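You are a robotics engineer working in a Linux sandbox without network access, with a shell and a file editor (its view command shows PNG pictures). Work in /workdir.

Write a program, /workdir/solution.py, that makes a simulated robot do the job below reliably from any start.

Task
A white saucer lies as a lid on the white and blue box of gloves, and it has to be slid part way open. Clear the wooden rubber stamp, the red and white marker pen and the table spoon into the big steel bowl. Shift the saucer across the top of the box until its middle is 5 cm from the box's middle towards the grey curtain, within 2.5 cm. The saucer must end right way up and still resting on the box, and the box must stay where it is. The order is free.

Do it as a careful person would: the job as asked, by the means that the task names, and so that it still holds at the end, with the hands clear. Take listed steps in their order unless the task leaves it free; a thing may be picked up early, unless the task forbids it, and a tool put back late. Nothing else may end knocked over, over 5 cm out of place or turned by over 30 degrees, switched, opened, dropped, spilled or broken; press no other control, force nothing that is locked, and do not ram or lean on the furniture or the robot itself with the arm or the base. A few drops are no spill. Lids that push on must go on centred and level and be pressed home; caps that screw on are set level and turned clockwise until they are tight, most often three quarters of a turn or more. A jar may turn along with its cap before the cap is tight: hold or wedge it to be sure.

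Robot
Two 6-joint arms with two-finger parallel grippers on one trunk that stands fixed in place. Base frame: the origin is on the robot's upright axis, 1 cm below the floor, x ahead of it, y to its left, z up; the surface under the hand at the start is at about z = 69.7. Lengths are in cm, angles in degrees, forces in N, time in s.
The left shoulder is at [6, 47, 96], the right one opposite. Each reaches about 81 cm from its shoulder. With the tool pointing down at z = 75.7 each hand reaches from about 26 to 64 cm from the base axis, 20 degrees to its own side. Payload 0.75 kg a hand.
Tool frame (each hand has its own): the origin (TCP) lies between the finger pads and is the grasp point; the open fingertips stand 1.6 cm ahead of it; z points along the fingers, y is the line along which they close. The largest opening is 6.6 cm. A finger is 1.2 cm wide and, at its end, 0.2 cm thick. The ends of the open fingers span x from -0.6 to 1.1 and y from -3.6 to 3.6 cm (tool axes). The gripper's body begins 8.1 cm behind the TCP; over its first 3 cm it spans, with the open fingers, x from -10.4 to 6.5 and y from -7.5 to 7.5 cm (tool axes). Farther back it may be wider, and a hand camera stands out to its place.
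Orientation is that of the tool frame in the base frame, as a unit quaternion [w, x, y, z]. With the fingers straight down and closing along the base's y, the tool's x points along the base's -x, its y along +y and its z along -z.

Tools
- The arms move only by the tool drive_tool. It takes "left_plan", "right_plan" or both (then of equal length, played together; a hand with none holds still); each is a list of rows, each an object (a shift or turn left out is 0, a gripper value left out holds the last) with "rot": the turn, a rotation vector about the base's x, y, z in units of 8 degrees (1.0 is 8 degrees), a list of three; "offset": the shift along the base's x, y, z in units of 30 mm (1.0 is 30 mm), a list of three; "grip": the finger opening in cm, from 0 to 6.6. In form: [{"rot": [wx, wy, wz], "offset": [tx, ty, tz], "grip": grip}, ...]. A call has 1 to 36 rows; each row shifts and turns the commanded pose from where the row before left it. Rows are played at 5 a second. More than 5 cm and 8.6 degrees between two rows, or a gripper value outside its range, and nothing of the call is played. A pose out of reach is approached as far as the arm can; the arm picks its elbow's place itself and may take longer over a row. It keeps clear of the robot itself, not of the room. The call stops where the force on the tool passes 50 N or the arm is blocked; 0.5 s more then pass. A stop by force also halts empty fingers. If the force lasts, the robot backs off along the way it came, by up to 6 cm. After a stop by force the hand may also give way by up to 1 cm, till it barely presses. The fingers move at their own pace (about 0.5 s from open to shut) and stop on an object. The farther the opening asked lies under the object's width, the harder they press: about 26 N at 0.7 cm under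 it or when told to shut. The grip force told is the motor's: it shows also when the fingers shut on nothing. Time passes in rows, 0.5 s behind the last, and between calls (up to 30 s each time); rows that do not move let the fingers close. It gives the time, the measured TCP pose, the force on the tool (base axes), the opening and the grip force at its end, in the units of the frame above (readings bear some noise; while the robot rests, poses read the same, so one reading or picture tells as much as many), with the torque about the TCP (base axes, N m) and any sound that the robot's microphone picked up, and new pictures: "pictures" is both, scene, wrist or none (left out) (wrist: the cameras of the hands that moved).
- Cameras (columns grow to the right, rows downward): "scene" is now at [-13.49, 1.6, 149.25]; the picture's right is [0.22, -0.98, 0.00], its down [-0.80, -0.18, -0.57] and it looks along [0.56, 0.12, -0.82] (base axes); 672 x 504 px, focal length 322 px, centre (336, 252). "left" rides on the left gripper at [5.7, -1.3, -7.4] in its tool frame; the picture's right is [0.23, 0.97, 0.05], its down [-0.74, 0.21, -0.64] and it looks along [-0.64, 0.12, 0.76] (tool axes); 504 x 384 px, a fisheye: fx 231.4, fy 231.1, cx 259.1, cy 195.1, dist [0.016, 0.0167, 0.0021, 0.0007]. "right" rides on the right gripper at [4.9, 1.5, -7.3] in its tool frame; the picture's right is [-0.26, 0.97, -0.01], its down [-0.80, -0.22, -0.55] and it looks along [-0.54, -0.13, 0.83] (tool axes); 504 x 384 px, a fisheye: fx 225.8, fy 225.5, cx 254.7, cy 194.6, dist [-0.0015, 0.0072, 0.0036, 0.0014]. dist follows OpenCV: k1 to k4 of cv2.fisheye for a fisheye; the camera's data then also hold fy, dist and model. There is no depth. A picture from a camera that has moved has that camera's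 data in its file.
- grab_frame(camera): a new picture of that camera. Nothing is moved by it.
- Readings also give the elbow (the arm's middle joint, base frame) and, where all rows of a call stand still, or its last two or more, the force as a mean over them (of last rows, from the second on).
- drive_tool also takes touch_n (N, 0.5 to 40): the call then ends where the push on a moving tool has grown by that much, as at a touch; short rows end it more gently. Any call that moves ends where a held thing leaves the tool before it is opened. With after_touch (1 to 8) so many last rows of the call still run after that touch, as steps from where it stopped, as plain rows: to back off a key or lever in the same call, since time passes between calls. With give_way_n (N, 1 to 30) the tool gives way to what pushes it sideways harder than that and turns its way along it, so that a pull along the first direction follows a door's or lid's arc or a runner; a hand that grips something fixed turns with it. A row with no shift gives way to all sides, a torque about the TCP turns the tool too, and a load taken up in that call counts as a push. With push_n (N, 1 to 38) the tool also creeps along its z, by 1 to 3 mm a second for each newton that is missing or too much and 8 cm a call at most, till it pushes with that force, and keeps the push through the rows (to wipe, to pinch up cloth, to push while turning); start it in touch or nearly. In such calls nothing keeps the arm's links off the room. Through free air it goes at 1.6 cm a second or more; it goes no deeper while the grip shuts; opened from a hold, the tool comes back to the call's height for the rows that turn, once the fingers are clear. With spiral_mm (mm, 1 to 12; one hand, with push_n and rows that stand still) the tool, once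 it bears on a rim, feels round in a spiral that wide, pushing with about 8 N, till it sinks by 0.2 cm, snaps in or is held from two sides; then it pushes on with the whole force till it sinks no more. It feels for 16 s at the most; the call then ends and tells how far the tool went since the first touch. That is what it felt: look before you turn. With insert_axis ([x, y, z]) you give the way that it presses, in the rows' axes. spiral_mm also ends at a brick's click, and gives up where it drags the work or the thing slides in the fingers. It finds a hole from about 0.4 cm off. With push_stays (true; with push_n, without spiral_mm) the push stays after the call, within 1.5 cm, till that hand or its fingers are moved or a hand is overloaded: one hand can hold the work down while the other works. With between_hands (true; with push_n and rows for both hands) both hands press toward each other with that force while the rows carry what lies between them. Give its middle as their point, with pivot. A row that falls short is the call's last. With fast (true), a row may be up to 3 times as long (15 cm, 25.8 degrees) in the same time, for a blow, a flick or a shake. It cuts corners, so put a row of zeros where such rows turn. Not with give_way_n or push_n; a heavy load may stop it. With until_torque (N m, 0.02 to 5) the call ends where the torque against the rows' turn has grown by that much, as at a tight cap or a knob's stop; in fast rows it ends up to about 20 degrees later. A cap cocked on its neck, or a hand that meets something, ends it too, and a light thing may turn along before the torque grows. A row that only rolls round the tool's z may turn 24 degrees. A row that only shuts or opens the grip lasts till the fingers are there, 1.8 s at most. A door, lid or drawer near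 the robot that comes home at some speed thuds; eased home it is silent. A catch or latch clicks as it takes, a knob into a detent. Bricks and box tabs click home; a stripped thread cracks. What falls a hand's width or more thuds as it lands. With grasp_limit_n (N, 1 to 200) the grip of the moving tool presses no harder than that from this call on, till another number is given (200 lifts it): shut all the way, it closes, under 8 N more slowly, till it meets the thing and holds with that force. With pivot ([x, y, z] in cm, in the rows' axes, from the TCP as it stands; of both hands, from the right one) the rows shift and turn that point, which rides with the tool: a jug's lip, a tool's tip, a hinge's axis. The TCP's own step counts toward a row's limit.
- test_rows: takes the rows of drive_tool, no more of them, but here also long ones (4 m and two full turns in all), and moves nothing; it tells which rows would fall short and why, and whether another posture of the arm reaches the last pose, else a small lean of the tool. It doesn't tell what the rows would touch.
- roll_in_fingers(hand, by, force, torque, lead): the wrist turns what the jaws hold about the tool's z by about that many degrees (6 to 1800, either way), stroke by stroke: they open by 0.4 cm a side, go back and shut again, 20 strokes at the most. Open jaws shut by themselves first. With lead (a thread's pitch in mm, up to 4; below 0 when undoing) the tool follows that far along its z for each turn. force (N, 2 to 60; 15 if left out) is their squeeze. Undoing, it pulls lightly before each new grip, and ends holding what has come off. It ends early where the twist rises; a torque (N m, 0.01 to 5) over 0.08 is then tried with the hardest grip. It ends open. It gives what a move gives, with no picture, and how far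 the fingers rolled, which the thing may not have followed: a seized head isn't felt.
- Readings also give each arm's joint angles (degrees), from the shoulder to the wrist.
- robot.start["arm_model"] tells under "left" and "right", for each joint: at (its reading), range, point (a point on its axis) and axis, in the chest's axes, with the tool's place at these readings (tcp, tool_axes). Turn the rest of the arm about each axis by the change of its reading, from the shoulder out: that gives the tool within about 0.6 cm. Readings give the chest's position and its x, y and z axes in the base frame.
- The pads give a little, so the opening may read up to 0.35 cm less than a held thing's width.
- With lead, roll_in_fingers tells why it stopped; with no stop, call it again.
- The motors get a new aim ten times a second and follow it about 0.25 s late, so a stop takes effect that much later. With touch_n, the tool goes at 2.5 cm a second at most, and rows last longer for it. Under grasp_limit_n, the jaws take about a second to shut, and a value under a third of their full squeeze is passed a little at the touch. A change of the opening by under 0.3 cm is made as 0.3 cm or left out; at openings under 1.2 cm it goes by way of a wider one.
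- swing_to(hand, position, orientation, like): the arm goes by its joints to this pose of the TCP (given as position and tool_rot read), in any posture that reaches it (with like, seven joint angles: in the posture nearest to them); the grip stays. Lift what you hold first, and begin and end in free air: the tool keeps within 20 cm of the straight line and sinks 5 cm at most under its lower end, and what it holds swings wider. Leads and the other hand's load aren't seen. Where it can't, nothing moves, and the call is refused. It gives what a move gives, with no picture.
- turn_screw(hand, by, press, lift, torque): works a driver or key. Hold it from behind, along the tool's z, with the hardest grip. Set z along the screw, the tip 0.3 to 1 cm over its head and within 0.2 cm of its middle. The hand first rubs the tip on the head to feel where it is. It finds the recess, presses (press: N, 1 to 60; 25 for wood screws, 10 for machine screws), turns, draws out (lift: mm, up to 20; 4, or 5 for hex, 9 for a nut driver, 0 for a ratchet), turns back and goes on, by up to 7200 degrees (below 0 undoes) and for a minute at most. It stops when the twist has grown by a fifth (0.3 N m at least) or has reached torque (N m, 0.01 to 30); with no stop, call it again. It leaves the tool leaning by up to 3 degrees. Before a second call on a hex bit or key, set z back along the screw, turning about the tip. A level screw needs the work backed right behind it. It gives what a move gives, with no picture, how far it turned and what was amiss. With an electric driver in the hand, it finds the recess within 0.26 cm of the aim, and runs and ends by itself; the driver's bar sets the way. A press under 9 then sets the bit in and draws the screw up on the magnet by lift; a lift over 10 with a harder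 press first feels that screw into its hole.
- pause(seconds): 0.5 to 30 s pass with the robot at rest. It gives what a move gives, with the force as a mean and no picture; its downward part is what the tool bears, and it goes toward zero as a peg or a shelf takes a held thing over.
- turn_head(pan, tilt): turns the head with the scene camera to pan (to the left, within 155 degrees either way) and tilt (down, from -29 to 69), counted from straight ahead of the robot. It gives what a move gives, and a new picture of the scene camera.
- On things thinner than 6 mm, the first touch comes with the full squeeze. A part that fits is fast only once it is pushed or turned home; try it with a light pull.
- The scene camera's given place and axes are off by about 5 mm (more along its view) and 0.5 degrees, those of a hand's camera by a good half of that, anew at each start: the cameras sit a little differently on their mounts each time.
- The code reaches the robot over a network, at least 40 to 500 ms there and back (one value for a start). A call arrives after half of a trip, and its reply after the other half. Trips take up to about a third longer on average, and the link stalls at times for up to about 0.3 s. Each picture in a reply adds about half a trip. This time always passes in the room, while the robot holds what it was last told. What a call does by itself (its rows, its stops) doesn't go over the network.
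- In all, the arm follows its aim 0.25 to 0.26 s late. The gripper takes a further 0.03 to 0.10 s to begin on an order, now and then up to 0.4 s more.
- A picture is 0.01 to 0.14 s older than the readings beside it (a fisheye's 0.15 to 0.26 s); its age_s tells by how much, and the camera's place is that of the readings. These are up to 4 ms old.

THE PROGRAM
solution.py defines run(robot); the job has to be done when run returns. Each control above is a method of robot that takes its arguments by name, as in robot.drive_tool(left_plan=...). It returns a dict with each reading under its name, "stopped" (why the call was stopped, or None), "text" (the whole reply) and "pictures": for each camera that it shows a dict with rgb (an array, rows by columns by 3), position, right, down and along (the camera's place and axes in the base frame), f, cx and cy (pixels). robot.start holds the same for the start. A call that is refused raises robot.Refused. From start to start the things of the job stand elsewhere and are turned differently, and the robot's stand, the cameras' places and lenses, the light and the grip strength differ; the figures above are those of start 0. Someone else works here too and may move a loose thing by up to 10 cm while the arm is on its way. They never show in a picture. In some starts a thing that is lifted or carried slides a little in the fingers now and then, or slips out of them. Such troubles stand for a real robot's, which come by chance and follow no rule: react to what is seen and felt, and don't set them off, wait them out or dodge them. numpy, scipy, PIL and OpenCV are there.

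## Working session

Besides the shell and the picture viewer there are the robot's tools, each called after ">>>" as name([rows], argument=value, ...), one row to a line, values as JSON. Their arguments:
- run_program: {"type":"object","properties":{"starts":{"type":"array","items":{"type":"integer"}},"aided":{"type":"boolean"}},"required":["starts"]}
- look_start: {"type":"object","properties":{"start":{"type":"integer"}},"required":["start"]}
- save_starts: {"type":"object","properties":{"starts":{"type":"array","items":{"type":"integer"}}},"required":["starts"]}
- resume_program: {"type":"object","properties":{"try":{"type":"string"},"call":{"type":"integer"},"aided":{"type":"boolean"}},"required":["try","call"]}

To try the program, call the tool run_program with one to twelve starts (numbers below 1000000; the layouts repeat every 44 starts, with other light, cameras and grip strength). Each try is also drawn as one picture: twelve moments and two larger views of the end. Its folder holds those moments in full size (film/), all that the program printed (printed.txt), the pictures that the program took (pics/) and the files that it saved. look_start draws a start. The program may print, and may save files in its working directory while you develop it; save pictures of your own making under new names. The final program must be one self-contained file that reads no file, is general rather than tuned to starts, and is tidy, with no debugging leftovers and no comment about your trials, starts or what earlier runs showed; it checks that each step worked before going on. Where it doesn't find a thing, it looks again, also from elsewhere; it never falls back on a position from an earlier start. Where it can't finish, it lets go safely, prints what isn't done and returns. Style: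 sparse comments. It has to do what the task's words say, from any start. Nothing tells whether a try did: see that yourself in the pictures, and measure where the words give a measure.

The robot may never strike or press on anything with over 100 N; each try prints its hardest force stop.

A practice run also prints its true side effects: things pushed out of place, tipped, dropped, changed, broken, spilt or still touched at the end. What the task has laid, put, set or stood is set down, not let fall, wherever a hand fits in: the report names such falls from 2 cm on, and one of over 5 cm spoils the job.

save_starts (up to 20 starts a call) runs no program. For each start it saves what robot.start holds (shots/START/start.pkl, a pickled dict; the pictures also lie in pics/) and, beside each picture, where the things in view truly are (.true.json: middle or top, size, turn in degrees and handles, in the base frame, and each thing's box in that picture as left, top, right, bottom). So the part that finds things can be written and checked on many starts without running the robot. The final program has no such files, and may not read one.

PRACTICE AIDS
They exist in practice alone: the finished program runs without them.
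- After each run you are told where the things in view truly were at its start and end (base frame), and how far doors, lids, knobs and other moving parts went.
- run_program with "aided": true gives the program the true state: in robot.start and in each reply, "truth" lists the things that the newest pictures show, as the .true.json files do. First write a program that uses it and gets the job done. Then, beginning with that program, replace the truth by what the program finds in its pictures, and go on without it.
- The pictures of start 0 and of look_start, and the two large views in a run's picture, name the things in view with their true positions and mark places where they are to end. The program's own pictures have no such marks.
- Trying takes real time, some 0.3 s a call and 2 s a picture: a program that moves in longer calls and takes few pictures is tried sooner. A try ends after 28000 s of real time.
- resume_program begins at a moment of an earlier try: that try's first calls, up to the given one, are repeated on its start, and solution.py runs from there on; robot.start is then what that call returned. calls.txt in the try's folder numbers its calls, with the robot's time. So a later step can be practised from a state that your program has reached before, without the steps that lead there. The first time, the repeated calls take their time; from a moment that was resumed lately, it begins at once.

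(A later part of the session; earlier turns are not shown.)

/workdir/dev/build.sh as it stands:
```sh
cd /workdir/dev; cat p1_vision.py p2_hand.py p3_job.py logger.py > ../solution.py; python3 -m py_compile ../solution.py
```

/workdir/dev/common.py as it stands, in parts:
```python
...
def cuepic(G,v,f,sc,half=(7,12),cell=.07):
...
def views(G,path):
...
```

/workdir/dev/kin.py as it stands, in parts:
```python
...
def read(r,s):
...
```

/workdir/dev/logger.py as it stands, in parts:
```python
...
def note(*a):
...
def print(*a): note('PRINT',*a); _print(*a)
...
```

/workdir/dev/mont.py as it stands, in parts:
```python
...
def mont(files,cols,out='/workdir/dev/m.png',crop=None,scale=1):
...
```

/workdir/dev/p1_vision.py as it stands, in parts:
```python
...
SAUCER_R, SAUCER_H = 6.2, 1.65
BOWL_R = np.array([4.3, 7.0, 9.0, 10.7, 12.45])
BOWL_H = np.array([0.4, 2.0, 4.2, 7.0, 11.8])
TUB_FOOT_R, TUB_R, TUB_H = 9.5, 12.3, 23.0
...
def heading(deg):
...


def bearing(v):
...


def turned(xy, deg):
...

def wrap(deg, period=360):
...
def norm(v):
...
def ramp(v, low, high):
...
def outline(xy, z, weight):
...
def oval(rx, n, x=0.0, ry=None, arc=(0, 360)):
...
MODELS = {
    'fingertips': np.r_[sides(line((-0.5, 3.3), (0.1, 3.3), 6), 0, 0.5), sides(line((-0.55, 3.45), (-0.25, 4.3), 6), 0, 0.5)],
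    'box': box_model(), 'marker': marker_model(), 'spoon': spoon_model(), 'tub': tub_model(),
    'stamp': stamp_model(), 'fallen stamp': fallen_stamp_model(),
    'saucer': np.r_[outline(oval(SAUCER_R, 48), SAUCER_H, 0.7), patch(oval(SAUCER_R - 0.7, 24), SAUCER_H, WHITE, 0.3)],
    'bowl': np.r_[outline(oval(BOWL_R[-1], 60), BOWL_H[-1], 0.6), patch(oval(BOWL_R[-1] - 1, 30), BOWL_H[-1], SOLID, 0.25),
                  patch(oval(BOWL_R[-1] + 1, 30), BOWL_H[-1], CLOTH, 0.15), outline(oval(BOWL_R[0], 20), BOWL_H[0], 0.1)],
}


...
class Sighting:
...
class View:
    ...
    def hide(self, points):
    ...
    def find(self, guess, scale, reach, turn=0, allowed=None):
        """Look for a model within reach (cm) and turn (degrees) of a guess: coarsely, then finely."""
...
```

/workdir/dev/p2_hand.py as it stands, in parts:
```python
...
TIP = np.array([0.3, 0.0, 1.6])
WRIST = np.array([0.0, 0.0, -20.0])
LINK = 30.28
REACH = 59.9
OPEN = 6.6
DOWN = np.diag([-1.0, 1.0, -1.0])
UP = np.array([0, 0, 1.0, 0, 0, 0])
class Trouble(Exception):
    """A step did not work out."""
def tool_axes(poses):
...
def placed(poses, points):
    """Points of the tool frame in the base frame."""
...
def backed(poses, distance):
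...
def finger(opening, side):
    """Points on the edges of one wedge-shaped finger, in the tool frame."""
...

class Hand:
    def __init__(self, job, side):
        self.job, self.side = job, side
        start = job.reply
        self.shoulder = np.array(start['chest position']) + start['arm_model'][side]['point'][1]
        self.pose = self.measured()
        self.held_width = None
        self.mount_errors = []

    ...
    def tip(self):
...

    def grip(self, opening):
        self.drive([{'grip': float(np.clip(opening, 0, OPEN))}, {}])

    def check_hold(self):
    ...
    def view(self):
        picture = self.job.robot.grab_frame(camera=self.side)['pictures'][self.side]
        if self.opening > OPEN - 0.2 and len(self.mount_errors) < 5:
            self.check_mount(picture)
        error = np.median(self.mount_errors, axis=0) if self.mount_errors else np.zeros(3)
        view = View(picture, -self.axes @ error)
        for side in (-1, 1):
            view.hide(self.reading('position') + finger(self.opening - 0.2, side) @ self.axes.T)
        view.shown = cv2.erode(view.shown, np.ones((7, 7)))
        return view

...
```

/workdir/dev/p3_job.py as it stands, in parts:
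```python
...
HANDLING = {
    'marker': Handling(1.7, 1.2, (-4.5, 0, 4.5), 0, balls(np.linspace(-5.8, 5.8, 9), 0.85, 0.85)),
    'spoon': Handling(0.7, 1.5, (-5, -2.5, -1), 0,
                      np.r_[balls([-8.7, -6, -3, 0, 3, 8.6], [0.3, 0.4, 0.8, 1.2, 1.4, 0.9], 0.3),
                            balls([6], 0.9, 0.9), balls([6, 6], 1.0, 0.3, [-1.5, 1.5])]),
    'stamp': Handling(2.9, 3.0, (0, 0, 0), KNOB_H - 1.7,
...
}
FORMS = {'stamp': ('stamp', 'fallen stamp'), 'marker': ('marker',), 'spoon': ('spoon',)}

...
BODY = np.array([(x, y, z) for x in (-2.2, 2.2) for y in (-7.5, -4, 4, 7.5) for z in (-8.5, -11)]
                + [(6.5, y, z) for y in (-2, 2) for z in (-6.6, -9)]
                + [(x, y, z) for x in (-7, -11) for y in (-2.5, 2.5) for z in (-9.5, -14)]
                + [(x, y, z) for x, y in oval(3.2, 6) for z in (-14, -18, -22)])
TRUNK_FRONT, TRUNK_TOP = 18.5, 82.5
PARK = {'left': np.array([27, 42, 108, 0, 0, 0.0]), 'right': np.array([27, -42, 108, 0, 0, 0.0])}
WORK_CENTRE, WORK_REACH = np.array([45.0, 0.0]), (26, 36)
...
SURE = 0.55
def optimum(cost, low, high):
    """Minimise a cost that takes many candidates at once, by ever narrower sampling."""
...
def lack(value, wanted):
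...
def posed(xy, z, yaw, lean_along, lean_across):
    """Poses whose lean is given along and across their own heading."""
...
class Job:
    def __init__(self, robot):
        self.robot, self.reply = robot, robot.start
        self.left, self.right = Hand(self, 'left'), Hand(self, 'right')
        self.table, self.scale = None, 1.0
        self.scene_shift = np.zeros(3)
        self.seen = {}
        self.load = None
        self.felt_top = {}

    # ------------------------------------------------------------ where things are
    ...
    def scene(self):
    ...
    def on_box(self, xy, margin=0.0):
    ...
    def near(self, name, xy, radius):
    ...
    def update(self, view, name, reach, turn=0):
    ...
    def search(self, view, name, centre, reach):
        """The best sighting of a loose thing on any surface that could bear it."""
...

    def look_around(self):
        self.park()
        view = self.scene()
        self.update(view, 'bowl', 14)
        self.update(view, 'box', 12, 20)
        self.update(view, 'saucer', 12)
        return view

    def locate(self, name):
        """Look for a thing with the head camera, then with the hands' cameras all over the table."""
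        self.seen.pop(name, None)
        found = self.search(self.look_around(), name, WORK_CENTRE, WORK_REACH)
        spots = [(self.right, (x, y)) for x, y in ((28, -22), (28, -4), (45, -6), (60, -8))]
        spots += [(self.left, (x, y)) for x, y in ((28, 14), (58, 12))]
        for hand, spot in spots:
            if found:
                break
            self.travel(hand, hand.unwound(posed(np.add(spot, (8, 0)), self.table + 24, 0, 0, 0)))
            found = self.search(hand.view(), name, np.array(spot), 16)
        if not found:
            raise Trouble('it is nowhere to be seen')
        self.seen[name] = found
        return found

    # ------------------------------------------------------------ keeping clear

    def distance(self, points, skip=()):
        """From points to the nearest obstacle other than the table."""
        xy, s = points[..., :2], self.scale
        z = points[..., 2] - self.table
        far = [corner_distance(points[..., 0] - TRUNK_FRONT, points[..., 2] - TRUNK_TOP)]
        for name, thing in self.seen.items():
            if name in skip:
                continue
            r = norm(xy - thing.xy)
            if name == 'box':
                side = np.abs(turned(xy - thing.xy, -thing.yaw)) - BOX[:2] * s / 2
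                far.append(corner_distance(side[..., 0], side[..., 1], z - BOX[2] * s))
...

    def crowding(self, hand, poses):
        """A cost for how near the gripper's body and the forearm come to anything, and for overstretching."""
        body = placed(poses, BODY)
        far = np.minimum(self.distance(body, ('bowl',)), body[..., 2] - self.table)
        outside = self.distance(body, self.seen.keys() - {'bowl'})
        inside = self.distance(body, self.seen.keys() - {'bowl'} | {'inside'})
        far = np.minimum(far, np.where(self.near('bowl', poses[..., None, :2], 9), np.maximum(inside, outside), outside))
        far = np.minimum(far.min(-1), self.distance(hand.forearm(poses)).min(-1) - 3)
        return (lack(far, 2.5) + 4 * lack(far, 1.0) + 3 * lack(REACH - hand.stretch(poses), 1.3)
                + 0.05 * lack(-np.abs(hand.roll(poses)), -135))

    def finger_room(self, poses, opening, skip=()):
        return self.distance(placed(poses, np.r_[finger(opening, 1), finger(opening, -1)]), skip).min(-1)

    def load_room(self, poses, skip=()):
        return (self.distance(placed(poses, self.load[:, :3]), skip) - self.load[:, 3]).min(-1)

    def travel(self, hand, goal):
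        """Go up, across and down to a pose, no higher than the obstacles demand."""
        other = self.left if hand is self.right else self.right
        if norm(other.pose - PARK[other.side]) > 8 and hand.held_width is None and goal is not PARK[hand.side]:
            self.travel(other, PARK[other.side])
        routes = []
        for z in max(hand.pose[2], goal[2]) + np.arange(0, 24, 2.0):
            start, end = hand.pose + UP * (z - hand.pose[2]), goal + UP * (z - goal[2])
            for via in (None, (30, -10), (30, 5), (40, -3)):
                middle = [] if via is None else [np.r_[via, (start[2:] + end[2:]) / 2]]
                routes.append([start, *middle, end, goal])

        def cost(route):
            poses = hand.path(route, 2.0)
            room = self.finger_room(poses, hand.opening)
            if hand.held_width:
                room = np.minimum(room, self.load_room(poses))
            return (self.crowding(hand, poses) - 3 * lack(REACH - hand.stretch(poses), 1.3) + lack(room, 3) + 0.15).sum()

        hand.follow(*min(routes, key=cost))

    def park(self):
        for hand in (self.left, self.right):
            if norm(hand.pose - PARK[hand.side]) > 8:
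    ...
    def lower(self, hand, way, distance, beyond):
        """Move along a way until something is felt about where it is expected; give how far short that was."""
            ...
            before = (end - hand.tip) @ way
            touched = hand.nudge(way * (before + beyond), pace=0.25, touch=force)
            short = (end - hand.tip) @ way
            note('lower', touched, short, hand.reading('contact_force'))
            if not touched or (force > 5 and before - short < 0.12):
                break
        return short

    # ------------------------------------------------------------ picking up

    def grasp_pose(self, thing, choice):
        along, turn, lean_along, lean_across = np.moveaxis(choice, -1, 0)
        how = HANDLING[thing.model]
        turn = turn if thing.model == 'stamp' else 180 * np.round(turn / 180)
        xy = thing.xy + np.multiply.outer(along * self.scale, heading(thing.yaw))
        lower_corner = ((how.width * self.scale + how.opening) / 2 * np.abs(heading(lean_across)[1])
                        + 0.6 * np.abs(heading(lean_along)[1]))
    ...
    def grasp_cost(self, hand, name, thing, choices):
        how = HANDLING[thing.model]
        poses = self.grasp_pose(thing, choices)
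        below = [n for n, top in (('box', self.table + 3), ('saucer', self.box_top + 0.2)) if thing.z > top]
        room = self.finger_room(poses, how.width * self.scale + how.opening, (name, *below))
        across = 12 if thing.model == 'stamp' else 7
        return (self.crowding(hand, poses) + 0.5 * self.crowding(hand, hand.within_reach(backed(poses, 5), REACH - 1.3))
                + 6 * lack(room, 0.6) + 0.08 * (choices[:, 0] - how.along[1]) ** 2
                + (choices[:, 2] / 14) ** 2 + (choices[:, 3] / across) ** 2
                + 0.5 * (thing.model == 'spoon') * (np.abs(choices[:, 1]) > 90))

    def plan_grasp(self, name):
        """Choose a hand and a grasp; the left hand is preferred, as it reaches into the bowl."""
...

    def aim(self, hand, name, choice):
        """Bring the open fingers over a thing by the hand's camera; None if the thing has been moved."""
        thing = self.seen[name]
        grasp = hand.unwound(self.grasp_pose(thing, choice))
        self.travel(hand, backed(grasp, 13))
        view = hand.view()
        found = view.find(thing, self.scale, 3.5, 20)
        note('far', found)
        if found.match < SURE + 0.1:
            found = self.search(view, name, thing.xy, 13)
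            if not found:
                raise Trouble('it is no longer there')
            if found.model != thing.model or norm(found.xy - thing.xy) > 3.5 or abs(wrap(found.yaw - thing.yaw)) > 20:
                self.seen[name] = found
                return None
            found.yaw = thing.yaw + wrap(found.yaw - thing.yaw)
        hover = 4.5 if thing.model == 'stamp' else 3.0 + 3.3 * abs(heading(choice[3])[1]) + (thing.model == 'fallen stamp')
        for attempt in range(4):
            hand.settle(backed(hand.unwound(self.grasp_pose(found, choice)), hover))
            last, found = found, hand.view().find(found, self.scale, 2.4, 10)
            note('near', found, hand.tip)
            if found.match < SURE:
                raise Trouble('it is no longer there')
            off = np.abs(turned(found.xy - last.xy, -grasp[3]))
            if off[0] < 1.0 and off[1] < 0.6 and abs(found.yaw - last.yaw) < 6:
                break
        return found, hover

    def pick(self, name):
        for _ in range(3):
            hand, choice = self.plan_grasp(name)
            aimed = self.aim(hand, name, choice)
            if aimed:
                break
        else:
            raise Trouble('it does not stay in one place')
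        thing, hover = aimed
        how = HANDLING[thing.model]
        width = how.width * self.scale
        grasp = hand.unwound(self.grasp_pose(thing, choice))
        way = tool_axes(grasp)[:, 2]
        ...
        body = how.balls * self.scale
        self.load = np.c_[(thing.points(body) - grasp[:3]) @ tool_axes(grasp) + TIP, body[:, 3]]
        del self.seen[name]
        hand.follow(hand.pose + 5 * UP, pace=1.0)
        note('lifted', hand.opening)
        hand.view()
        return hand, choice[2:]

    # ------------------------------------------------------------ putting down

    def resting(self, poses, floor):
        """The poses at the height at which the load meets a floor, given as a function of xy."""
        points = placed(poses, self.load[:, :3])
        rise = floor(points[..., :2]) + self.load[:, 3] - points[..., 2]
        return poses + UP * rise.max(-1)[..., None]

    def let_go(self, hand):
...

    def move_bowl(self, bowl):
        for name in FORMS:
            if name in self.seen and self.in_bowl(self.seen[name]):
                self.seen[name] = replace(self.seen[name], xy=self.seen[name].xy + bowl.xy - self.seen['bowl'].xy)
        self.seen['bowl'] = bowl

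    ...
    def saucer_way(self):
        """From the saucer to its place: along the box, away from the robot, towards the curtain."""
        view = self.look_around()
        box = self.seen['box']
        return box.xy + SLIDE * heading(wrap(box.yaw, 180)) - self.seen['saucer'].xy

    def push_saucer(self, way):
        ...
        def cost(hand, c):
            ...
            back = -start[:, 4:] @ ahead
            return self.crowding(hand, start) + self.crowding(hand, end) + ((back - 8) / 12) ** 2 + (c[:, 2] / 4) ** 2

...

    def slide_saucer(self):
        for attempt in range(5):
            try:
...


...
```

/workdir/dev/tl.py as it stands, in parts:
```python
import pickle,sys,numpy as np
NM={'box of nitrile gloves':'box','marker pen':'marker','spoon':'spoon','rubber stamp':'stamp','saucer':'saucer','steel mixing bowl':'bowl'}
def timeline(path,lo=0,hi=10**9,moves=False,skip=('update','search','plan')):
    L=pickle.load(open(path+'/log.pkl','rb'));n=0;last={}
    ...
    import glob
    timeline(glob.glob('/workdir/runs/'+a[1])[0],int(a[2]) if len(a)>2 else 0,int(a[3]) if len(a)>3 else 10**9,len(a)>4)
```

```bash
cd /workdir/dev && python3 - <<'E'
import pickle,numpy as np
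np.set_printoptions(precision=2,suppress=True,linewidth=220)
for s in (0,2,7):
    o=pickle.load(open(f'../runs/007_start{s}/id.pkl','rb'))
    for b in range(4):
        blk=o[b*27:(b+1)*27];E=np.array([x[4]-x[3] for x in blk])
        print(s,blk[0][0],blk[0][1],'q',blk[0][3].round(0))
        if s==0 and b in(0,3):
            for j in range(6): print('   ',j,E[:,j])
        else:
            sg=np.array([1,1,-1,1,1,1]);a=E[9:12].mean(0);c=E[19:22].mean(0)
            print('     half',(a-c)/2*sg,'mid',(a+c)/2,' fast half',(E[22]-E[24])/2*sg,'rest',(E[23]-E[25])/2*sg)
E
```

```text
0 right (38, -6) q [52. 48. 54.  0. 78. 52.]
    0 [ 0.17 -0.08  0.05  0.13  0.09  0.09  0.2   0.13  0.06  0.17  0.2   0.07 -0.16 -0.1  -0.19 -0.15 -0.04 -0.14 -0.2  -0.33 -0.15 -0.18  0.12  0.11 -0.12 -0.13  0.15]
    1 [0.07 0.25 1.03 1.64 2.14 2.84 2.91 2.82 2.68 2.67 2.91 2.65 1.96 1.34 0.7  0.16 0.32 0.31 0.17 0.42 0.33 0.17 2.58 2.56 0.25 0.37 2.89]
    2 [ 1.18  0.9  -0.08 -0.56 -0.17 -0.26 -0.56 -0.23 -0.12 -0.14 -0.45 -0.01  0.62  0.62  0.87  1.09  0.85  0.88  1.09  0.87  0.82  1.12  0.05  0.08  0.95  0.82 -0.39]
    3 [-0.16 -0.3   0.17  0.13  0.34  0.32  0.07  0.22  0.28  0.06  0.2   0.3  -0.12 -0.29  0.04 -0.16 -0.39 -0.31 -0.1   0.05 -0.34 -0.17  0.37  0.37 -0.3  -0.11  0.23]
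    4 [ 0.08 -0.33  0.42  0.76  0.38  0.38  0.74  0.49  0.29  0.41  0.69  0.22 -0.16 -0.05 -0.26 -0.65 -0.31 -0.27 -0.65 -0.33 -0.27 -0.65  0.15  0.13 -0.38 -0.23  0.57]
    5 [ 0.32 -0.17  0.11  0.31  0.1   0.1   0.29 -0.01  0.05  0.26  0.53 -0.03 -0.31  0.08 -0.36 -0.43  0.05 -0.2  -0.44 -0.27 -0.12 -0.31  0.12  0.11 -0.09 -0.02  0.21]
0 right (30, -10) q [57. 33. 80.  0. 67. 57.]
     half [0.18 1.11 0.6  0.14 0.41 0.14] mid [ 0.05  1.39  0.17 -0.02  0.14  0.14]  fast half [0.15 1.16 0.64 0.24 0.55 0.06] rest [0.11 0.99 0.36 0.09 0.22 0.02]
0 left (41, 15) q [-42.  39.  71.  -0.  71. -42.]
     half [0.17 1.17 0.51 0.16 0.31 0.19] mid [ 0.03  1.36  0.39 -0.04 -0.07  0.03]  fast half [0.11 1.25 0.58 0.22 0.41 0.32] rest [0.04 1.22 0.52 0.09 0.35 0.13]
0 left (30, 0) q [-63.  50.  51.   0.  79. -63.]
    0 [ 0.18 -0.06  0.15  0.09  0.09  0.14  0.18  0.05  0.1   0.14  0.14  0.07 -0.24 -0.15 -0.17 -0.16 -0.08 -0.01 -0.13 -0.03 -0.13 -0.17  0.18  0.13 -0.16 -0.07  0.19]
    1 [0.27 0.27 1.   1.6  2.25 2.76 2.84 2.86 3.05 2.91 3.07 2.79 2.12 1.56 0.83 0.41 0.19 0.29 0.45 0.53 0.19 0.31 3.04 2.66 0.13 0.26 2.79]
    2 [ 0.9   0.97  0.08 -0.07 -0.13  0.08 -0.13 -0.28 -0.51 -0.36 -0.66 -0.15  0.51  0.99  1.23  0.6   0.99  0.78  0.58  0.36  0.8   0.76 -0.49  0.21  1.08  0.96  0.07]
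    3 [ 0.01 -0.17  0.25  0.45  0.27  0.22  0.04  0.39  0.34  0.25  0.21  0.21  0.13 -0.11 -0.12  0.02 -0.15 -0.47 -0.15 -0.33 -0.11 -0.11  0.09  0.1  -0.37 -0.31  0.3 ]
    4 [-0.15 -0.55  0.18  0.17  0.08  0.03  0.36  0.42  0.59  0.6   0.85  0.2  -0.11 -0.39 -0.62 -0.   -0.46 -0.18 -0.05  0.17 -0.31 -0.28  0.59  0.02 -0.4  -0.31  0.21]
    5 [ 0.17 -0.12  0.25  0.35  0.03  0.31  0.17  0.1   0.06  0.26  0.06  0.28 -0.16 -0.28 -0.1  -0.38 -0.5  -0.04 -0.33  0.05 -0.32 -0.    0.29  0.26 -0.18  0.02  0.24]
2 right (38, -6) q [52. 46. 49.  0. 84. 52.]
     half [0.12 1.23 0.4  0.19 0.23 0.12] mid [-0.05  1.6   0.46 -0.01 -0.09 -0.06]  fast half [0.06 1.22 0.44 0.23 0.3  0.16] rest [0.06 1.21 0.43 0.23 0.3  0.15]
2 right (30, -10) q [57. 30. 76. -0. 74. 57.]
     half [0.12 1.12 0.62 0.23 0.37 0.17] mid [-0.02  1.28  0.32  0.02 -0.01 -0.11]  fast half [0.26 1.08 0.49 0.08 0.36 0.27] rest [0.22 0.97 0.3  0.08 0.08 0.18]
2 left (41, 15) q [-42.  36.  66.   0.  77. -42.]
     half [0.2  1.25 0.63 0.17 0.4  0.23] mid [-0.    1.31  0.47  0.06 -0.13 -0.  ]  fast half [0.12 1.33 0.8  0.39 0.55 0.22] rest [0.11 1.18 0.54 0.3  0.28 0.23]
2 left (30, 0) q [-63.  48.  46.   0.  86. -63.]
     half [0.17 1.24 0.57 0.23 0.38 0.34] mid [0.05 1.75 0.04 0.   0.25 0.09]  fast half [0.21 1.47 0.94 0.16 0.64 0.15] rest [0.18 1.27 0.65 0.05 0.47 0.13]
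7 right (38, -6) q [52. 46. 48.  0. 86. 52.]
     half [0.17 1.21 0.53 0.1  0.35 0.23] mid [-0.01  1.34  0.64  0.01 -0.34  0.09]  fast half [0.13 1.29 0.77 0.32 0.47 0.26] rest [0.07 1.31 0.8  0.32 0.47 0.14]
7 right (30, -10) q [57. 30. 75. -0. 75. 57.]
     half [0.18 1.03 0.5  0.13 0.22 0.18] mid [ 0.03  1.26  0.36 -0.03 -0.03  0.01]  fast half [0.15 1.17 0.61 0.35 0.36 0.05] rest [0.12 0.94 0.35 0.15 0.2  0.02]
7 left (41, 15) q [-42.  36.  65.   0.  79. -42.]
     half [0.13 1.06 0.31 0.28 0.21 0.13] mid [ 0.04  1.42  0.29  0.01  0.05 -0.01]  fast half [0.2  1.24 0.63 0.26 0.55 0.25] rest [0.16 1.22 0.61 0.13 0.52 0.18]
7 left (30, 0) q [-63.  48.  44.   0.  87. -63.]
     half [0.1  1.21 0.38 0.24 0.31 0.2 ] mid [ 0.02  1.53  0.4  -0.04 -0.05 -0.  ]  fast half [0.2  1.5  0.91 0.22 0.56 0.33] rest [0.18 1.34 0.65 0.09 0.46 0.27]
```

```bash
cd /workdir/dev && cat > t6.py <<'E'
exec(open('p1_vision.py').read());exec(open('p2_hand.py').read())
from common import *
from mont import mont
np.set_printoptions(precision=2,suppress=True,linewidth=200)
ims=[]
for tag,h,v,r in views(globals(),'../runs/005_start0'):
    if h is None: continue
    b=[t for t in r['truth'] if t['name']=='steel mixing bowl']
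    if not b or norm(h.tip[:2]-b[0]['centre'][:2])>7: continue
    c=np.array(b[0]['centre'][:2]);print(tag[0],h.tip,c)
    for R in (3.9,4.2,4.5,4.8):
        MODELS['floor']=outline(oval(R,40),0.4,1)
        f=v.find(Sighting('floor',c,69.7),1.0,3);print('   ',R,f.xy-c,round(f.score,2),round(f.match,2))
    f=v.find(Sighting('bowl',c,69.7),1.0,5);print('    bowl',f.xy-c,round(f.score,2),round(f.match,2))
    ims.append(cuepic(globals(),v,Sighting('floor',c,69.7),1.0,(8,8),.07))
mont(ims,8)
E
python3 t6.py
```

```text
bowl plan [43.02 12.36 92.98] [40.8 14.9]
    3.9 [3.2  1.27] 0.43 0.46
    4.2 [2.87 1.2 ] 0.45 0.5
    4.5 [2.59 1.17] 0.46 0.52
    4.8 [2.19 1.17] 0.47 0.52
    bowl [1.41 0.92] 0.58 0.61
bowl far [42.56 15.23 80.9 ] [40.8 14.9]
    3.9 [1.25 1.55] 0.35 0.34
    4.2 [-0.61 -0.59] 0.35 0.33
    4.5 [-0.42 -0.33] 0.39 0.39
    4.8 [-0.14 -0.12] 0.38 0.36
    bowl [-0.43  0.1 ] 0.47 0.3
lower [42.42 15.15 75.23] [40.8 14.9]
    3.9 [ 3.34 -0.61] 0.3 0.29
    4.2 [ 3.27 -1.01] 0.28 0.26
    4.5 [-0.96 -0.59] 0.35 0.35
    4.8 [-0.05  0.33] 0.54 0.55
    bowl [ 0.61 -4.8 ] 0.42 0.21
lower [40.81 16.82 83.8 ] [40.8 14.9]
    3.9 [-1.1  -0.17] 0.29 0.29
    4.2 [-0.38 -0.68] 0.36 0.36
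    4.5 [-0.31  0.89] 0.36 0.36
    4.8 [-0.19  0.12] 0.36 0.36
    bowl [0.77 1.1 ] 0.53 0.55
bowl plan [37.79 14.92 90.37] [40.8 14.9]
    3.9 [-0.07  0.78] 0.43 0.43
    4.2 [0.26 0.59] 0.46 0.46
    4.5 [1.57 1.81] 0.37 0.35
    4.8 [1.01 0.97] 0.39 0.38
    bowl [1.74 0.68] 0.56 0.62
bowl far [37.48 13.14 80.98] [40.8 14.9]
    3.9 [3.27 1.13] 0.41 0.43
    4.2 [3.62 1.13] 0.43 0.46
    4.5 [0.26 1.27] 0.37 0.36
    4.8 [0.52 0.43] 0.38 0.38
    bowl [2.64 0.5 ] 0.51 0.35
lower [37.4  13.07 72.22] [41.8 14.6]
    3.9 [1.79 0.85] 0.59 0.74
    4.2 [2.14 0.99] 0.55 0.68
    4.5 [2.4  1.48] 0.48 0.57
    4.8 [2.73 1.67] 0.45 0.48
    bowl [-3.3   5.08] 0.44 0.15
lower [37.39 13.67 83.84] [41.8 14.6]
    3.9 [0.37 1.53] 0.41 0.42
    4.2 [ 1.79 -1.13] 0.47 0.52
    4.5 [ 2.28 -0.94] 0.44 0.46
    4.8 [0.33 0.33] 0.46 0.49
    bowl [1.34 0.33] 0.57 0.61
```

View /workdir/dev/m.png

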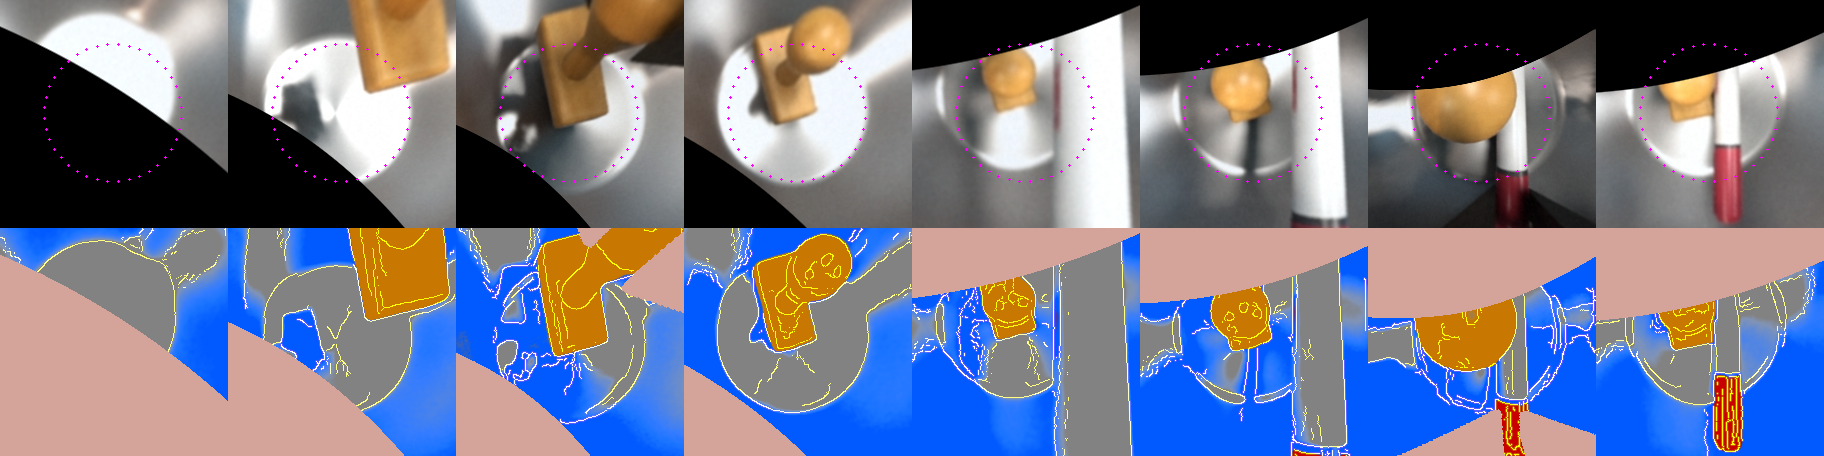

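```bash
cd /workdir/dev && sed -i 's/for R in (3.9,4.2,4.5,4.8)/for R in (5.0,5.15,5.3)/' t6.py && python3 t6.py | grep -v bowl.\\[ | tr -s ' ' | paste - - - - | cut -c1-200
python3 - <<'E'
import re
s=open('/workdir/dev/p2_hand.py').read()
s=s.replace("""LINK = 30.28
REACH = 59.9
""","""UPPER_ARM, FOREARM = 30.58, 30.0
REACH = 59.9
# Each joint trails its command by PLAY degrees either way, around a middle that lies SAG lower.
PLAY = np.array([0.12, 1.2, 0.45, 0.15, 0.3, 0.15])
SAG = np.array([0, 1.4, 0.35, 0, 0, 0])
""")
a=s.index('class Hand:');b=s.index('    def grip(self')
s=s[:a]+'''def euler(order, angles):
    return Rotation.from_euler(order, angles, degrees=True)


class Hand:
    def __init__(self, job, side):
        self.job, self.side = job, side
        start = job.reply
        self.shoulder = np.array(start['chest position']) + start['arm_model'][side]['point'][1]
        self.lead = np.zeros(6)
        self.held_width = None
        self.mount_errors = []

    def reading(self, name):
        return self.job.reply[f'{self.side}_{name}']

    @property
    def opening(self):
        return self.reading('opening')

    @property
    def axes(self):
        return Rotation.from_quat(np.roll(self.reading('tool_rot'), -1)).as_matrix()

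    @property
    def tip(self):
        return self.reading('position') + self.axes @ TIP

    @property
    def pose(self):
        up = -self.axes[:, 2]
        lean = np.degrees(np.arccos(min(up[2], 1))) * up[:2] / (norm(up[:2]) + 1e-9)
        level = DOWN @ tool_axes(np.r_[0, 0, 0, 0, lean]).T @ self.axes
        return self.unwound(np.r_[self.tip, bearing(-level[:, 0]), lean])

    def roll(self, poses):
        return wrap(poses[..., 3] - bearing((poses[..., :2] - self.shoulder[:2]).T))

    def unwound(self, poses):
        """The same poses with the yaw in the range that the wrist can turn through."""
        poses = np.array(poses, float)
        poses[..., 3] = bearing((poses[..., :2] - self.shoulder[:2]).T) + self.roll(poses)
        return poses

    def stretch(self, poses):
        return norm(placed(poses, WRIST)[..., 0, :] - self.shoulder)

    def within_reach(self, poses, reach=REACH):
        """The same poses, leaning towards the shoulder as far as the arm's length demands."""
        poses = np.array(poses, float)
        home = self.shoulder[:2] - poses[..., :2]
        home /= norm(home)[..., None]
        for _ in range(12):
            poses[..., 4:] += 2.5 * home * np.clip(self.stretch(poses) - reach, 0, 2)[..., None]
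        return poses

    def joints(self, poses):
        out = placed(poses, WRIST)[..., 0, :] - self.shoulder
        bend = np.arccos(np.clip((norm(out) ** 2 - UPPER_ARM ** 2 - FOREARM ** 2) / (2 * UPPER_ARM * FOREARM), -1, 1))
        lift = np.arccos(out[..., 2] / norm(out)) - np.arctan2(np.sin(bend), UPPER_ARM / FOREARM + np.cos(bend))
        swing, lift, bend = bearing(out.T), np.degrees(lift), np.degrees(bend)
        wrist = euler('ZY', np.stack([swing, lift + bend], -1)).inv() * Rotation.from_matrix(tool_axes(poses))
        return np.concatenate([np.stack([swing, lift, bend], -1), wrist.as_euler('ZYZ', degrees=True)], -1)

    def links(self, joints):
        """The elbow, the wrist and the tool's turn for rows of joint angles."""
        forearm = euler('ZY', np.c_[joints[:, 0], joints[:, 1] + joints[:, 2]])
        elbow = self.shoulder + euler('ZY', joints[:, :2]).apply([0, 0, UPPER_ARM])
        return elbow, elbow + forearm.apply([0, 0, FOREARM]), forearm * euler('ZYZ', joints[:, 3:])

    def path(self, goals, pace):
        poses = [self.pose]
        for goal in self.unwound(goals):
            change = goal - poses[-1]
            steps = max(1, norm(change[:3]) / pace, (abs(change[3]) + norm(change[4:])) / 6)
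            poses += list(np.linspace(poses[-1], goal, int(np.ceil(steps)) + 1)[1:])
        return np.r_[poses[:1], self.within_reach(poses[1:])]

    def rows(self, aims):
        while True:
            _, wrist, turn = self.links(aims - SAG)
            shifts = np.diff(wrist - turn.apply(WRIST), axis=0)
            turns = (turn[1:] * turn[:-1].inv()).as_rotvec(degrees=True)
            wide = np.flatnonzero((norm(shifts) > 4.5) | (norm(turns) > 8))
            if not len(wide):
                return [{'offset': (s / 3).tolist(), 'rot': (t / 8).tolist()} for s, t in zip(shifts, turns)]
            aims = np.insert(aims, wide + 1, (aims[wide] + aims[wide + 1]) / 2, 0)

    def drive(self, rows, **options):
        for first in range(0, len(rows), 36):
            self.job.reply = self.job.robot.drive_tool(**{f'{self.side}_plan': rows[first:first + 36]}, **options)
            if self.job.reply['stopped']:
                break
        return self.job.reply['stopped']

    def follow(self, *goals, pace=2.5, touch=None):
        """Move through the goals, taking up each joint's play as it reverses.

        With touch (N), stop at a contact and tell whether there was one."""
        joints = self.joints(self.path(goals, pace))
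        aims, lead = [joints[0] + self.lead], self.lead
        for here, there in zip(joints, joints[1:]):
            last, lead = lead, np.clip(lead + 8 / pace * (there - here), -PLAY, PLAY)
            if len(aims) == 1 or np.abs(lead - last).max() > 1.5:
                aims.append(here + lead)
            aims.append(there + lead)
        rows = self.rows(np.array(aims))
        stopped = self.drive(rows[:1]) or self.drive(rows[1:], touch_n=touch) if touch else self.drive(rows)
        self.lead = np.clip(aims[-1] - self.joints(self.pose), -PLAY, PLAY) * (not stopped)
        self.check_hold()
        if stopped and not touch:
            raise Trouble(stopped)
        if not stopped and norm(self.tip - goals[-1][:3]) > 4:
            raise Trouble('the arm does not get there')
        note('moved', self.pose - self.unwound(goals[-1]))
        return bool(stopped)

    def nudge(self, shift, **options):
        return self.follow(self.pose + np.r_[shift, 0, 0, 0], **options)

    def settle(self, goal, within=0.15):
        for _ in range(4):
            self.follow(goal, pace=1.2)
            if norm((goal[:3] - self.tip) * [1, 1, 0.4]) < within:
                break

'''+s[b:]
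open('/workdir/dev/p2_hand.py','w').write(s)
E
```

```text
bowl plan [43.02 12.36 92.98] [40.8 14.9]	 5.0 [2. 1.01] 0.48 0.54	 5.15 [1.86 0.8 ] 0.53 0.63	 5.3 [1.67 1.01] 0.56 0.7
bowl far [42.56 15.23 80.9 ] [40.8 14.9]	 5.0 [0.19 0.07] 0.42 0.42	 5.15 [0.07 0.26] 0.53 0.58	 5.3 [0.07 0.4 ] 0.5 0.54
lower [42.42 15.15 75.23] [40.8 14.9]	 5.0 [-0.68 0.07] 0.52 0.54	 5.15 [-0.26 -0.14] 0.55 0.57	 5.3 [-0.28 -0.07] 0.57 0.6
lower [40.81 16.82 83.8 ] [40.8 14.9]	 5.0 [0. 0.19] 0.44 0.44	 5.15 [0.19 0.33] 0.55 0.55	 5.3 [0.4 0.33] 0.64 0.64
bowl plan [37.79 14.92 90.37] [40.8 14.9]	 5.0 [1.06 0.83] 0.43 0.44	 5.15 [1.2 0.59] 0.43 0.44	 5.3 [1.41 0.5 ] 0.4 0.4
bowl far [37.48 13.14 80.98] [40.8 14.9]	 5.0 [0.59 0.12] 0.41 0.42	 5.15 [ 2.21 -3.06] 0.33 0.29	 5.3 [ 2.21 -3.27] 0.38 0.37
lower [37.4 13.07 72.22] [41.8 14.6]	 5.0 [ 0.26 -0.26] 0.58 0.67	 5.15 [ 0.19 -0.4 ] 0.6 0.71	 5.3 [ 0.4 -0.61] 0.61 0.72
lower [37.39 13.67 83.84] [41.8 14.6]	 5.0 [0.59 0.26] 0.55 0.64	 5.15 [0.73 0.26] 0.58 0.69	 5.3 [0.94 0.26] 0.53 0.61
```

```bash
cd /workdir/dev && python3 - <<'E'
def sub(s,a,b):
    assert s.count(a)==1,(s.count(a),a)
    return s.replace(a,b)
def between(s,a,b,new):
    i=s.index(a);j=s.index(b,i);return s[:i]+new+s[j:]
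s=open('p1_vision.py').read()
s=sub(s,"BOWL_R = np.array([4.3, 7.0, 9.0, 10.7, 12.45])\nBOWL_H = np.array([0.4, 2.0, 4.2, 7.0, 11.8])","BOWL_R = np.array([5.2, 7.0, 9.0, 10.7, 12.45])\nBOWL_H = np.array([0.4, 1.7, 4.0, 7.0, 11.8])")
s=sub(s,"outline(oval(BOWL_R[0], 20), BOWL_H[0], 0.1)],\n","outline(oval(BOWL_R[0], 20), BOWL_H[0], 0.1)],\n    'bowl floor': outline(oval(BOWL_R[0], 40), BOWL_H[0], 1.0),\n")
open('p1_vision.py','w').write(s)

s=open('p2_hand.py').read()
s=sub(s,"        self.held_width = None\n        self.mount_errors","        self.held_width = None\n        self.load = None  # the held thing as balls (x, y, z, radius) in the tool frame\n        self.mount_errors")
s=sub(s,"        view.shown = cv2.erode","""        if self.held_width:
            skin = self.load[:, None, :3] + (self.load[:, 3, None, None] + 0.3) * np.r_[np.eye(3), -np.eye(3)]
            view.hide(self.reading('position') + skin.reshape(-1, 3) @ self.axes.T)
        view.shown = cv2.erode""")
open('p2_hand.py','w').write(s)

s=open('p3_job.py').read()
s=sub(s,"FORMS = {'stamp': ('stamp', 'fallen stamp'), 'marker': ('marker',), 'spoon': ('spoon',)}","FORMS = {'stamp': ('stamp', 'fallen stamp'), 'spoon': ('spoon',), 'marker': ('marker',)}")
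s=sub(s,"        self.load = None\n        self.felt_top = {}\n","        self.cleared = set()\n        self.handed = None\n        self.height_felt = False\n")
s=between(s,"    def look_around(self):","    # ------------------------------------------------------------ keeping clear",'''    def look_around(self):
        self.park()
        view = self.scene()
        self.update(view, 'bowl', 14)
        self.update(view, 'box', 12, 20)
        self.update(view, 'saucer', 12)
        for name in FORMS:
            found = self.search(view, name, WORK_CENTRE, WORK_REACH)
            if found:
                self.seen[name] = found
            else:
                self.seen.pop(name, None)

    def locate(self, name):
        """Look for a thing with the head camera, then with the hands' cameras all over the table."""
        self.look_around()
        found = self.seen.get(name)
        spots = [(self.right, (x, y)) for x, y in ((28, -22), (28, -4), (45, -6), (60, -8))]
        spots += [(self.left, (x, y)) for x, y in ((28, 14), (58, 12))]
        for hand, spot in spots:
            if found:
                break
            self.travel(hand, posed(np.add(spot, (8, 0)), self.table + 24, 0, 0, 0))
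            found = self.search(hand.view(), name, np.array(spot), 16)
        if not found:
            raise Trouble('it is nowhere to be seen')
        self.seen[name] = found
        return found

    def correct_heights(self, rise):
        self.table += rise
        self.scene_shift[2] += rise
        for thing in self.seen.values():
            thing.z += rise
        self.height_felt = True

''')
s=between(s,"    def crowding(self","    # ------------------------------------------------------------ picking up",'''    def crowding(self, hand, poses):
        """A cost for how near the gripper's body and the forearm come to anything, and the wrist to its limits."""
        body = placed(poses, BODY)
        far = np.minimum(self.distance(body, ('bowl',)), body[..., 2] - self.table)
        outside = self.distance(body, self.seen.keys() - {'bowl'})
        inside = self.distance(body, self.seen.keys() - {'bowl'} | {'inside'})
        far = np.minimum(far, np.where(self.near('bowl', poses[..., None, :2], 9), np.maximum(inside, outside), outside))
        joints = hand.joints(poses)
        elbow, wrist, _ = hand.links(joints)
        far = np.minimum(far.min(-1), self.distance(np.linspace(wrist, elbow, 9)).min(0) - 3)
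        limits = lack(joints[:, 4], 20) + lack(-joints[:, 4], -115) + 0.3 * lack(-np.abs(joints[:, 5]), -145)
        return lack(far, 2.5) + 4 * lack(far, 1.0) + 0.1 * limits

    def awkwardness(self, hand, poses):
        return self.crowding(hand, poses) + 3 * lack(REACH - hand.stretch(poses), 1.3)

    def finger_room(self, poses, opening, skip=()):
        return self.distance(placed(poses, np.r_[finger(opening, 1), finger(opening, -1)]), skip).min(-1)

    def load_room(self, hand, poses, skip=()):
        return (self.distance(placed(poses, hand.load[:, :3]), skip) - hand.load[:, 3]).min(-1)

    def travel(self, hand, goal):
        """Go up, across and down to a pose, no higher than the obstacles demand."""
        if goal is not PARK[hand.side]:
            self.park(self.left if hand is self.right else self.right)
        here, goal = hand.pose, hand.unwound(goal)
        routes = []
        for z in min(here[2], goal[2]) + np.arange(0, 36, 2.5):
            start, end = (pose + UP * max(z - pose[2], 0) for pose in (here, goal))
            for via in (None, (30, -10), (30, 5), (40, -3)):
                middle = [] if via is None else [np.r_[via, (start[2:] + end[2:]) / 2]]
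                routes.append([start, *middle, end, goal])

        def cost(route):
            poses = hand.path(route, 2.0)
            room = self.finger_room(poses, hand.opening)
            if hand.held_width:
                room = np.minimum(room, self.load_room(hand, poses))
            low = lack(poses[:, 2] - self.table, 22 * ramp(np.abs(poses[:, 1]), 15, 30))
            return (self.crowding(hand, poses) + lack(room, 3.5) + 0.02 * low + 0.15).sum()

        hand.follow(*min(routes, key=cost))

    def park(self, *hands):
        for hand in hands or (self.left, self.right):
            if norm(hand.pose - PARK[hand.side]) > 8:
                self.travel(hand, PARK[hand.side])

    def lower(self, hand, goal, end):
        """Move towards the end until something is felt; give how far above the goal that was."""
        last = np.inf
        while hand.follow(end, pace=0.25, touch=7):
            above = hand.tip[2] - goal[2]
            note('lower', above, hand.reading('contact_force'))
            if last - above < 0.15 or (self.height_felt and above < 0.25):
                break
            last = above
        return hand.tip[2] - goal[2]

''')
s=sub(s,"return (self.crowding(hand, poses) + 0.5 * self.crowding(hand, hand.within_reach(backed(poses, 5), REACH - 1.3))","return (self.awkwardness(hand, poses) + 0.5 * self.crowding(hand, hand.within_reach(backed(poses, 5)))")
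s=between(s,"    def aim(self","    # ------------------------------------------------------------ putting down",'''    def aim(self, hand, name, choice):
        """Bring the open fingers over a thing by the hand's camera; tell whether it still lay as planned."""
        thing = self.seen[name]
        self.travel(hand, backed(self.grasp_pose(thing, choice), 13))
        view = hand.view()
        found = view.find(thing, self.scale, 3.5, 20)
        note('far', found)
        if found.match < SURE + 0.1:
            found = self.search(view, name, thing.xy, 13)
            if not found:
                raise Trouble('it is no longer there')
            if found.model != thing.model or norm(found.xy - thing.xy) > 3.5 or abs(wrap(found.yaw - thing.yaw)) > 20:
                self.seen[name] = found
                return None
            found.yaw = thing.yaw + wrap(found.yaw - thing.yaw)
        hover = 4.8 if thing.model == 'stamp' else 3.6 + 3.3 * abs(heading(choice[3])[1]) + (thing.model == 'fallen stamp')
        for _ in range(4):
            grasp = self.grasp_pose(found, choice)
            hand.settle(backed(grasp, hover), 0.5)
            last, found = found, hand.view().find(found, self.scale, 2.4, 10)
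            note('near', found, hand.tip)
            if found.match < SURE:
                raise Trouble('it is no longer there')
            off = np.abs(turned(found.xy - last.xy, -grasp[3]))
            if off[0] < 1.5 and off[1] < 0.8 and abs(found.yaw - last.yaw) < 6:
                break
        return found, hover

    def pick(self, name):
        for _ in range(3):
            hand, choice = self.plan_grasp(name)
            aimed = self.aim(hand, name, choice)
            if aimed:
                break
        else:
            raise Trouble('it does not stay in one place')
        thing, hover = aimed
        self.seen[name] = thing
        how = HANDLING[thing.model]
        width = how.width * self.scale
        grasp = self.grasp_pose(thing, choice)
        hand.grip(width + how.opening)
        hand.settle(backed(grasp, hover - 0.7), 0.25)
        hand.settle(backed(grasp, 1.9))
        if how.height:
            hand.settle(grasp, 0.25)
        else:
            above = self.lower(hand, grasp, backed(grasp, -1.8))
            note('down', above, hand.tip - grasp[:3], grasp)
            if above > (0.9 if self.height_felt else 1.5):
                raise Trouble('the fingers met something on the way down')
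            self.correct_heights(above)
        hand.grip(0)
        note('grip', hand.opening, hand.reading('finger_force'), hand.tip - grasp[:3])
        if hand.opening < 0.2 * width:
            raise Trouble('the fingers closed on nothing')
        hand.held_width = hand.opening
        body = how.balls * self.scale
        hand.load = np.c_[(thing.points(body) - hand.tip) @ hand.axes + TIP, body[:, 3]]
        del self.seen[name]
        hand.nudge(5 * UP[:3], pace=1.0)
        note('lifted', hand.opening)
        hand.view()
        return hand, choice[2:]

''')
s=between(s,"    def resting(self","    def move_bowl",'''    def resting(self, hand, poses, floor):
        """The poses at the height at which the load meets a floor, given as a function of xy."""
        points = placed(poses, hand.load[:, :3])
        rise = floor(points[..., :2]) + hand.load[:, 3] - points[..., 2]
        return poses + UP * rise.max(-1)[..., None]

    def let_go(self, hand):
        hand.held_width = None
        hand.drive([{'grip': float(min(OPEN, hand.opening + gap))} for gap in (0.4, 0.8, 1.2, 1.6, 1.6)])
        hand.follow(backed(hand.pose, 6), pace=1.0)

    def put_on_table(self, hand, lean):
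        """Set the load down on free table where both hands reach."""
        def pose(c):
            return self.resting(hand, posed(c[..., :2], 0, c[..., 2], *lean), lambda xy: self.table)

        def cost(c):
            poses = pose(c)
            retakes = []
            for turn in (0, 180):
                retake = self.left.within_reach(poses * [1, 1, 1, 1, 0, 0] + [0, 0, 0, turn, 0, 0], REACH - 2)
                retakes.append(self.crowding(self.left, retake) + (norm(retake[:, 4:]) / 8) ** 2)
            edge = placed(poses, hand.load[:, :3])[..., 0].min(-1) - TRUNK_FRONT
            room = np.minimum(self.load_room(hand, poses), self.finger_room(poses, OPEN))
            return (self.awkwardness(hand, poses) + np.min(retakes, 0) + lack(room, 2.5) + 0.03 * lack(room, 7)
                    + lack(edge, 3.5) + 0.03 * lack(edge, 10) + 1e-5 * (hand.roll(poses) - hand.roll(hand.pose)) ** 2)

        spot, total = optimum(cost, (22, -18, -180), (46, 16, 180))
        goal = pose(spot)
        note('relay', goal, total)
        self.travel(hand, goal + 5 * UP)
        hand.settle(goal + 2 * UP, 0.5)
        self.lower(hand, goal, goal - UP)
        self.let_go(hand)
        hand.grip(OPEN)

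    def put_in_bowl(self, hand, name, lean):
        def pose(c):
            bowl = self.seen['bowl']
            poses = posed(bowl.xy + c[..., :2], 0, *np.moveaxis(c[..., 2:], -1, 0))
            return self.resting(hand, poses, lambda xy: self.table + self.scale * np.interp(
                (norm(xy - bowl.xy) + 0.3) / self.scale, BOWL_R, BOWL_H))

        def cost(c):
            poses = pose(c)
            points = placed(poses, hand.load[:, :3])
            tilt = norm(c[:, 3:] - lean) / (3 if name == 'stamp' else 15)
            room = np.min([np.minimum(self.load_room(hand, poses + h * UP, ('bowl',)),
                                      self.finger_room(poses + h * UP, hand.opening + 1.6, ('bowl',))) for h in (0, 3)], 0)
            return (self.awkwardness(hand, poses) + 1.5 * (points[..., 2].mean(-1) - self.table) + tilt ** 2
                    + 3 * lack(room, 1.0) + 0.3 * (name == 'stamp') * norm(points[..., :2].mean(1) - self.seen['bowl'].xy) ** 2
                    + 1e-5 * (hand.roll(poses) - hand.roll(hand.pose)) ** 2)

        rim = self.table + BOWL_H[-1] * self.scale
        for _ in range(3):
            choice, total = optimum(cost, (-8, -8, -180, -30, -30), (8, 8, 180, 30, 30))
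            goal = pose(choice)
            note('bowl plan', choice, total, goal)
            self.travel(hand, backed(np.r_[self.seen['bowl'].xy - 3 * heading(goal[3]), rim, goal[3:]], 11))
            bowl = hand.view().find(self.seen['bowl'], self.scale, 14)
            note('bowl far', bowl)
            if bowl.match < SURE - 0.1:
                bowl = self.scene().find(self.seen['bowl'], self.scale, 14)
                if bowl.match < SURE - 0.1:
                    raise Trouble('the bowl is not in view')
            if norm(bowl.xy - self.seen['bowl'].xy) < 4:
                break
            self.move_bowl(bowl)
        shift = (bowl.xy - self.seen['bowl'].xy) / 2
        hand.settle(np.r_[goal[:2] + shift, goal[2] + 5, goal[3:]], 0.7)
        floor = hand.view().find(Sighting('bowl floor', self.seen['bowl'].xy + shift, self.table), self.scale, 1.6)
        note('bowl near', floor)
        if floor.match >= SURE - 0.1:
            shift = floor.xy - self.seen['bowl'].xy
        goal[:2] += shift
        hand.settle(goal + 2.5 * UP, 0.3)
        self.lower(hand, goal, goal + UP * (-0.5 if name == 'stamp' else 0.5))
        hand.view()
        self.let_go(hand)
        hand.nudge(UP[:3] * max(0, rim + 4 - hand.tip[2]))
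        hand.grip(OPEN)
        hand.view()

''')
s=sub(s,"        view = self.look_around()\n","        self.look_around()\n")
s=between(s,"            return self.crowding(hand, start) + self.crowding(hand, end)","    def slide_saucer",'''            return self.awkwardness(hand, start) + self.awkwardness(hand, end) + ((back - 8) / 12) ** 2 + (c[:, 2] / 4) ** 2

        plans = [(hand, *optimum(lambda c: cost(hand, c), (-180, -35, -15), (180, 35, 15))) for hand in (self.right, self.left)]
        hand, choice, total = min(plans, key=lambda plan: plan[2])
        note('push plan', hand.side, choice, total, way)
        self.travel(hand, pose(choice, saucer.xy, -1.2) + 9 * UP)
        hand.settle(pose(choice, saucer.xy, -1.2) + 4 * UP, 0.5)
        close = hand.view().find(saucer, self.scale, 3)
        note('saucer near', close)
        if close.match < SURE - 0.1:
            raise Trouble('the saucer is no longer there')
        hand.grip(opening)
        start = pose(choice, close.xy, -1.2)
        hand.settle(start + 1.5 * UP, 0.3)
        if self.on_box(pose(choice, saucer.xy, -1.2)[:2], -1.0):
            start[2] = self.box_top
            above = self.lower(hand, start, start - 1.5 * UP)
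            if abs(above) > 1.2:
                raise Trouble("the box's top was not felt where it should be")
            self.correct_heights(above)
        hand.settle(pose(choice, close.xy, -1.2), 0.2)
        for gone in np.linspace(-1.2, norm(way), int(norm(way) + 1.2) + 2)[1:]:
            hand.follow(pose(choice, close.xy, gone), pace=0.5)
        hand.nudge(np.r_[-1.5 * ahead, 1.5], pace=0.7)
        hand.nudge(7 * UP[:3])
        hand.grip(OPEN)

''')
open('p3_job.py','w').write(s)
E
sh build.sh; sed -i "s/skip=('update','search','plan')/skip=('update','search','moved')/; s/len(a)>4)/len(a)>4,('update','search') if len(a)>4 else ('update','search','moved'))/" tl.py
```

```text
(no output)
```

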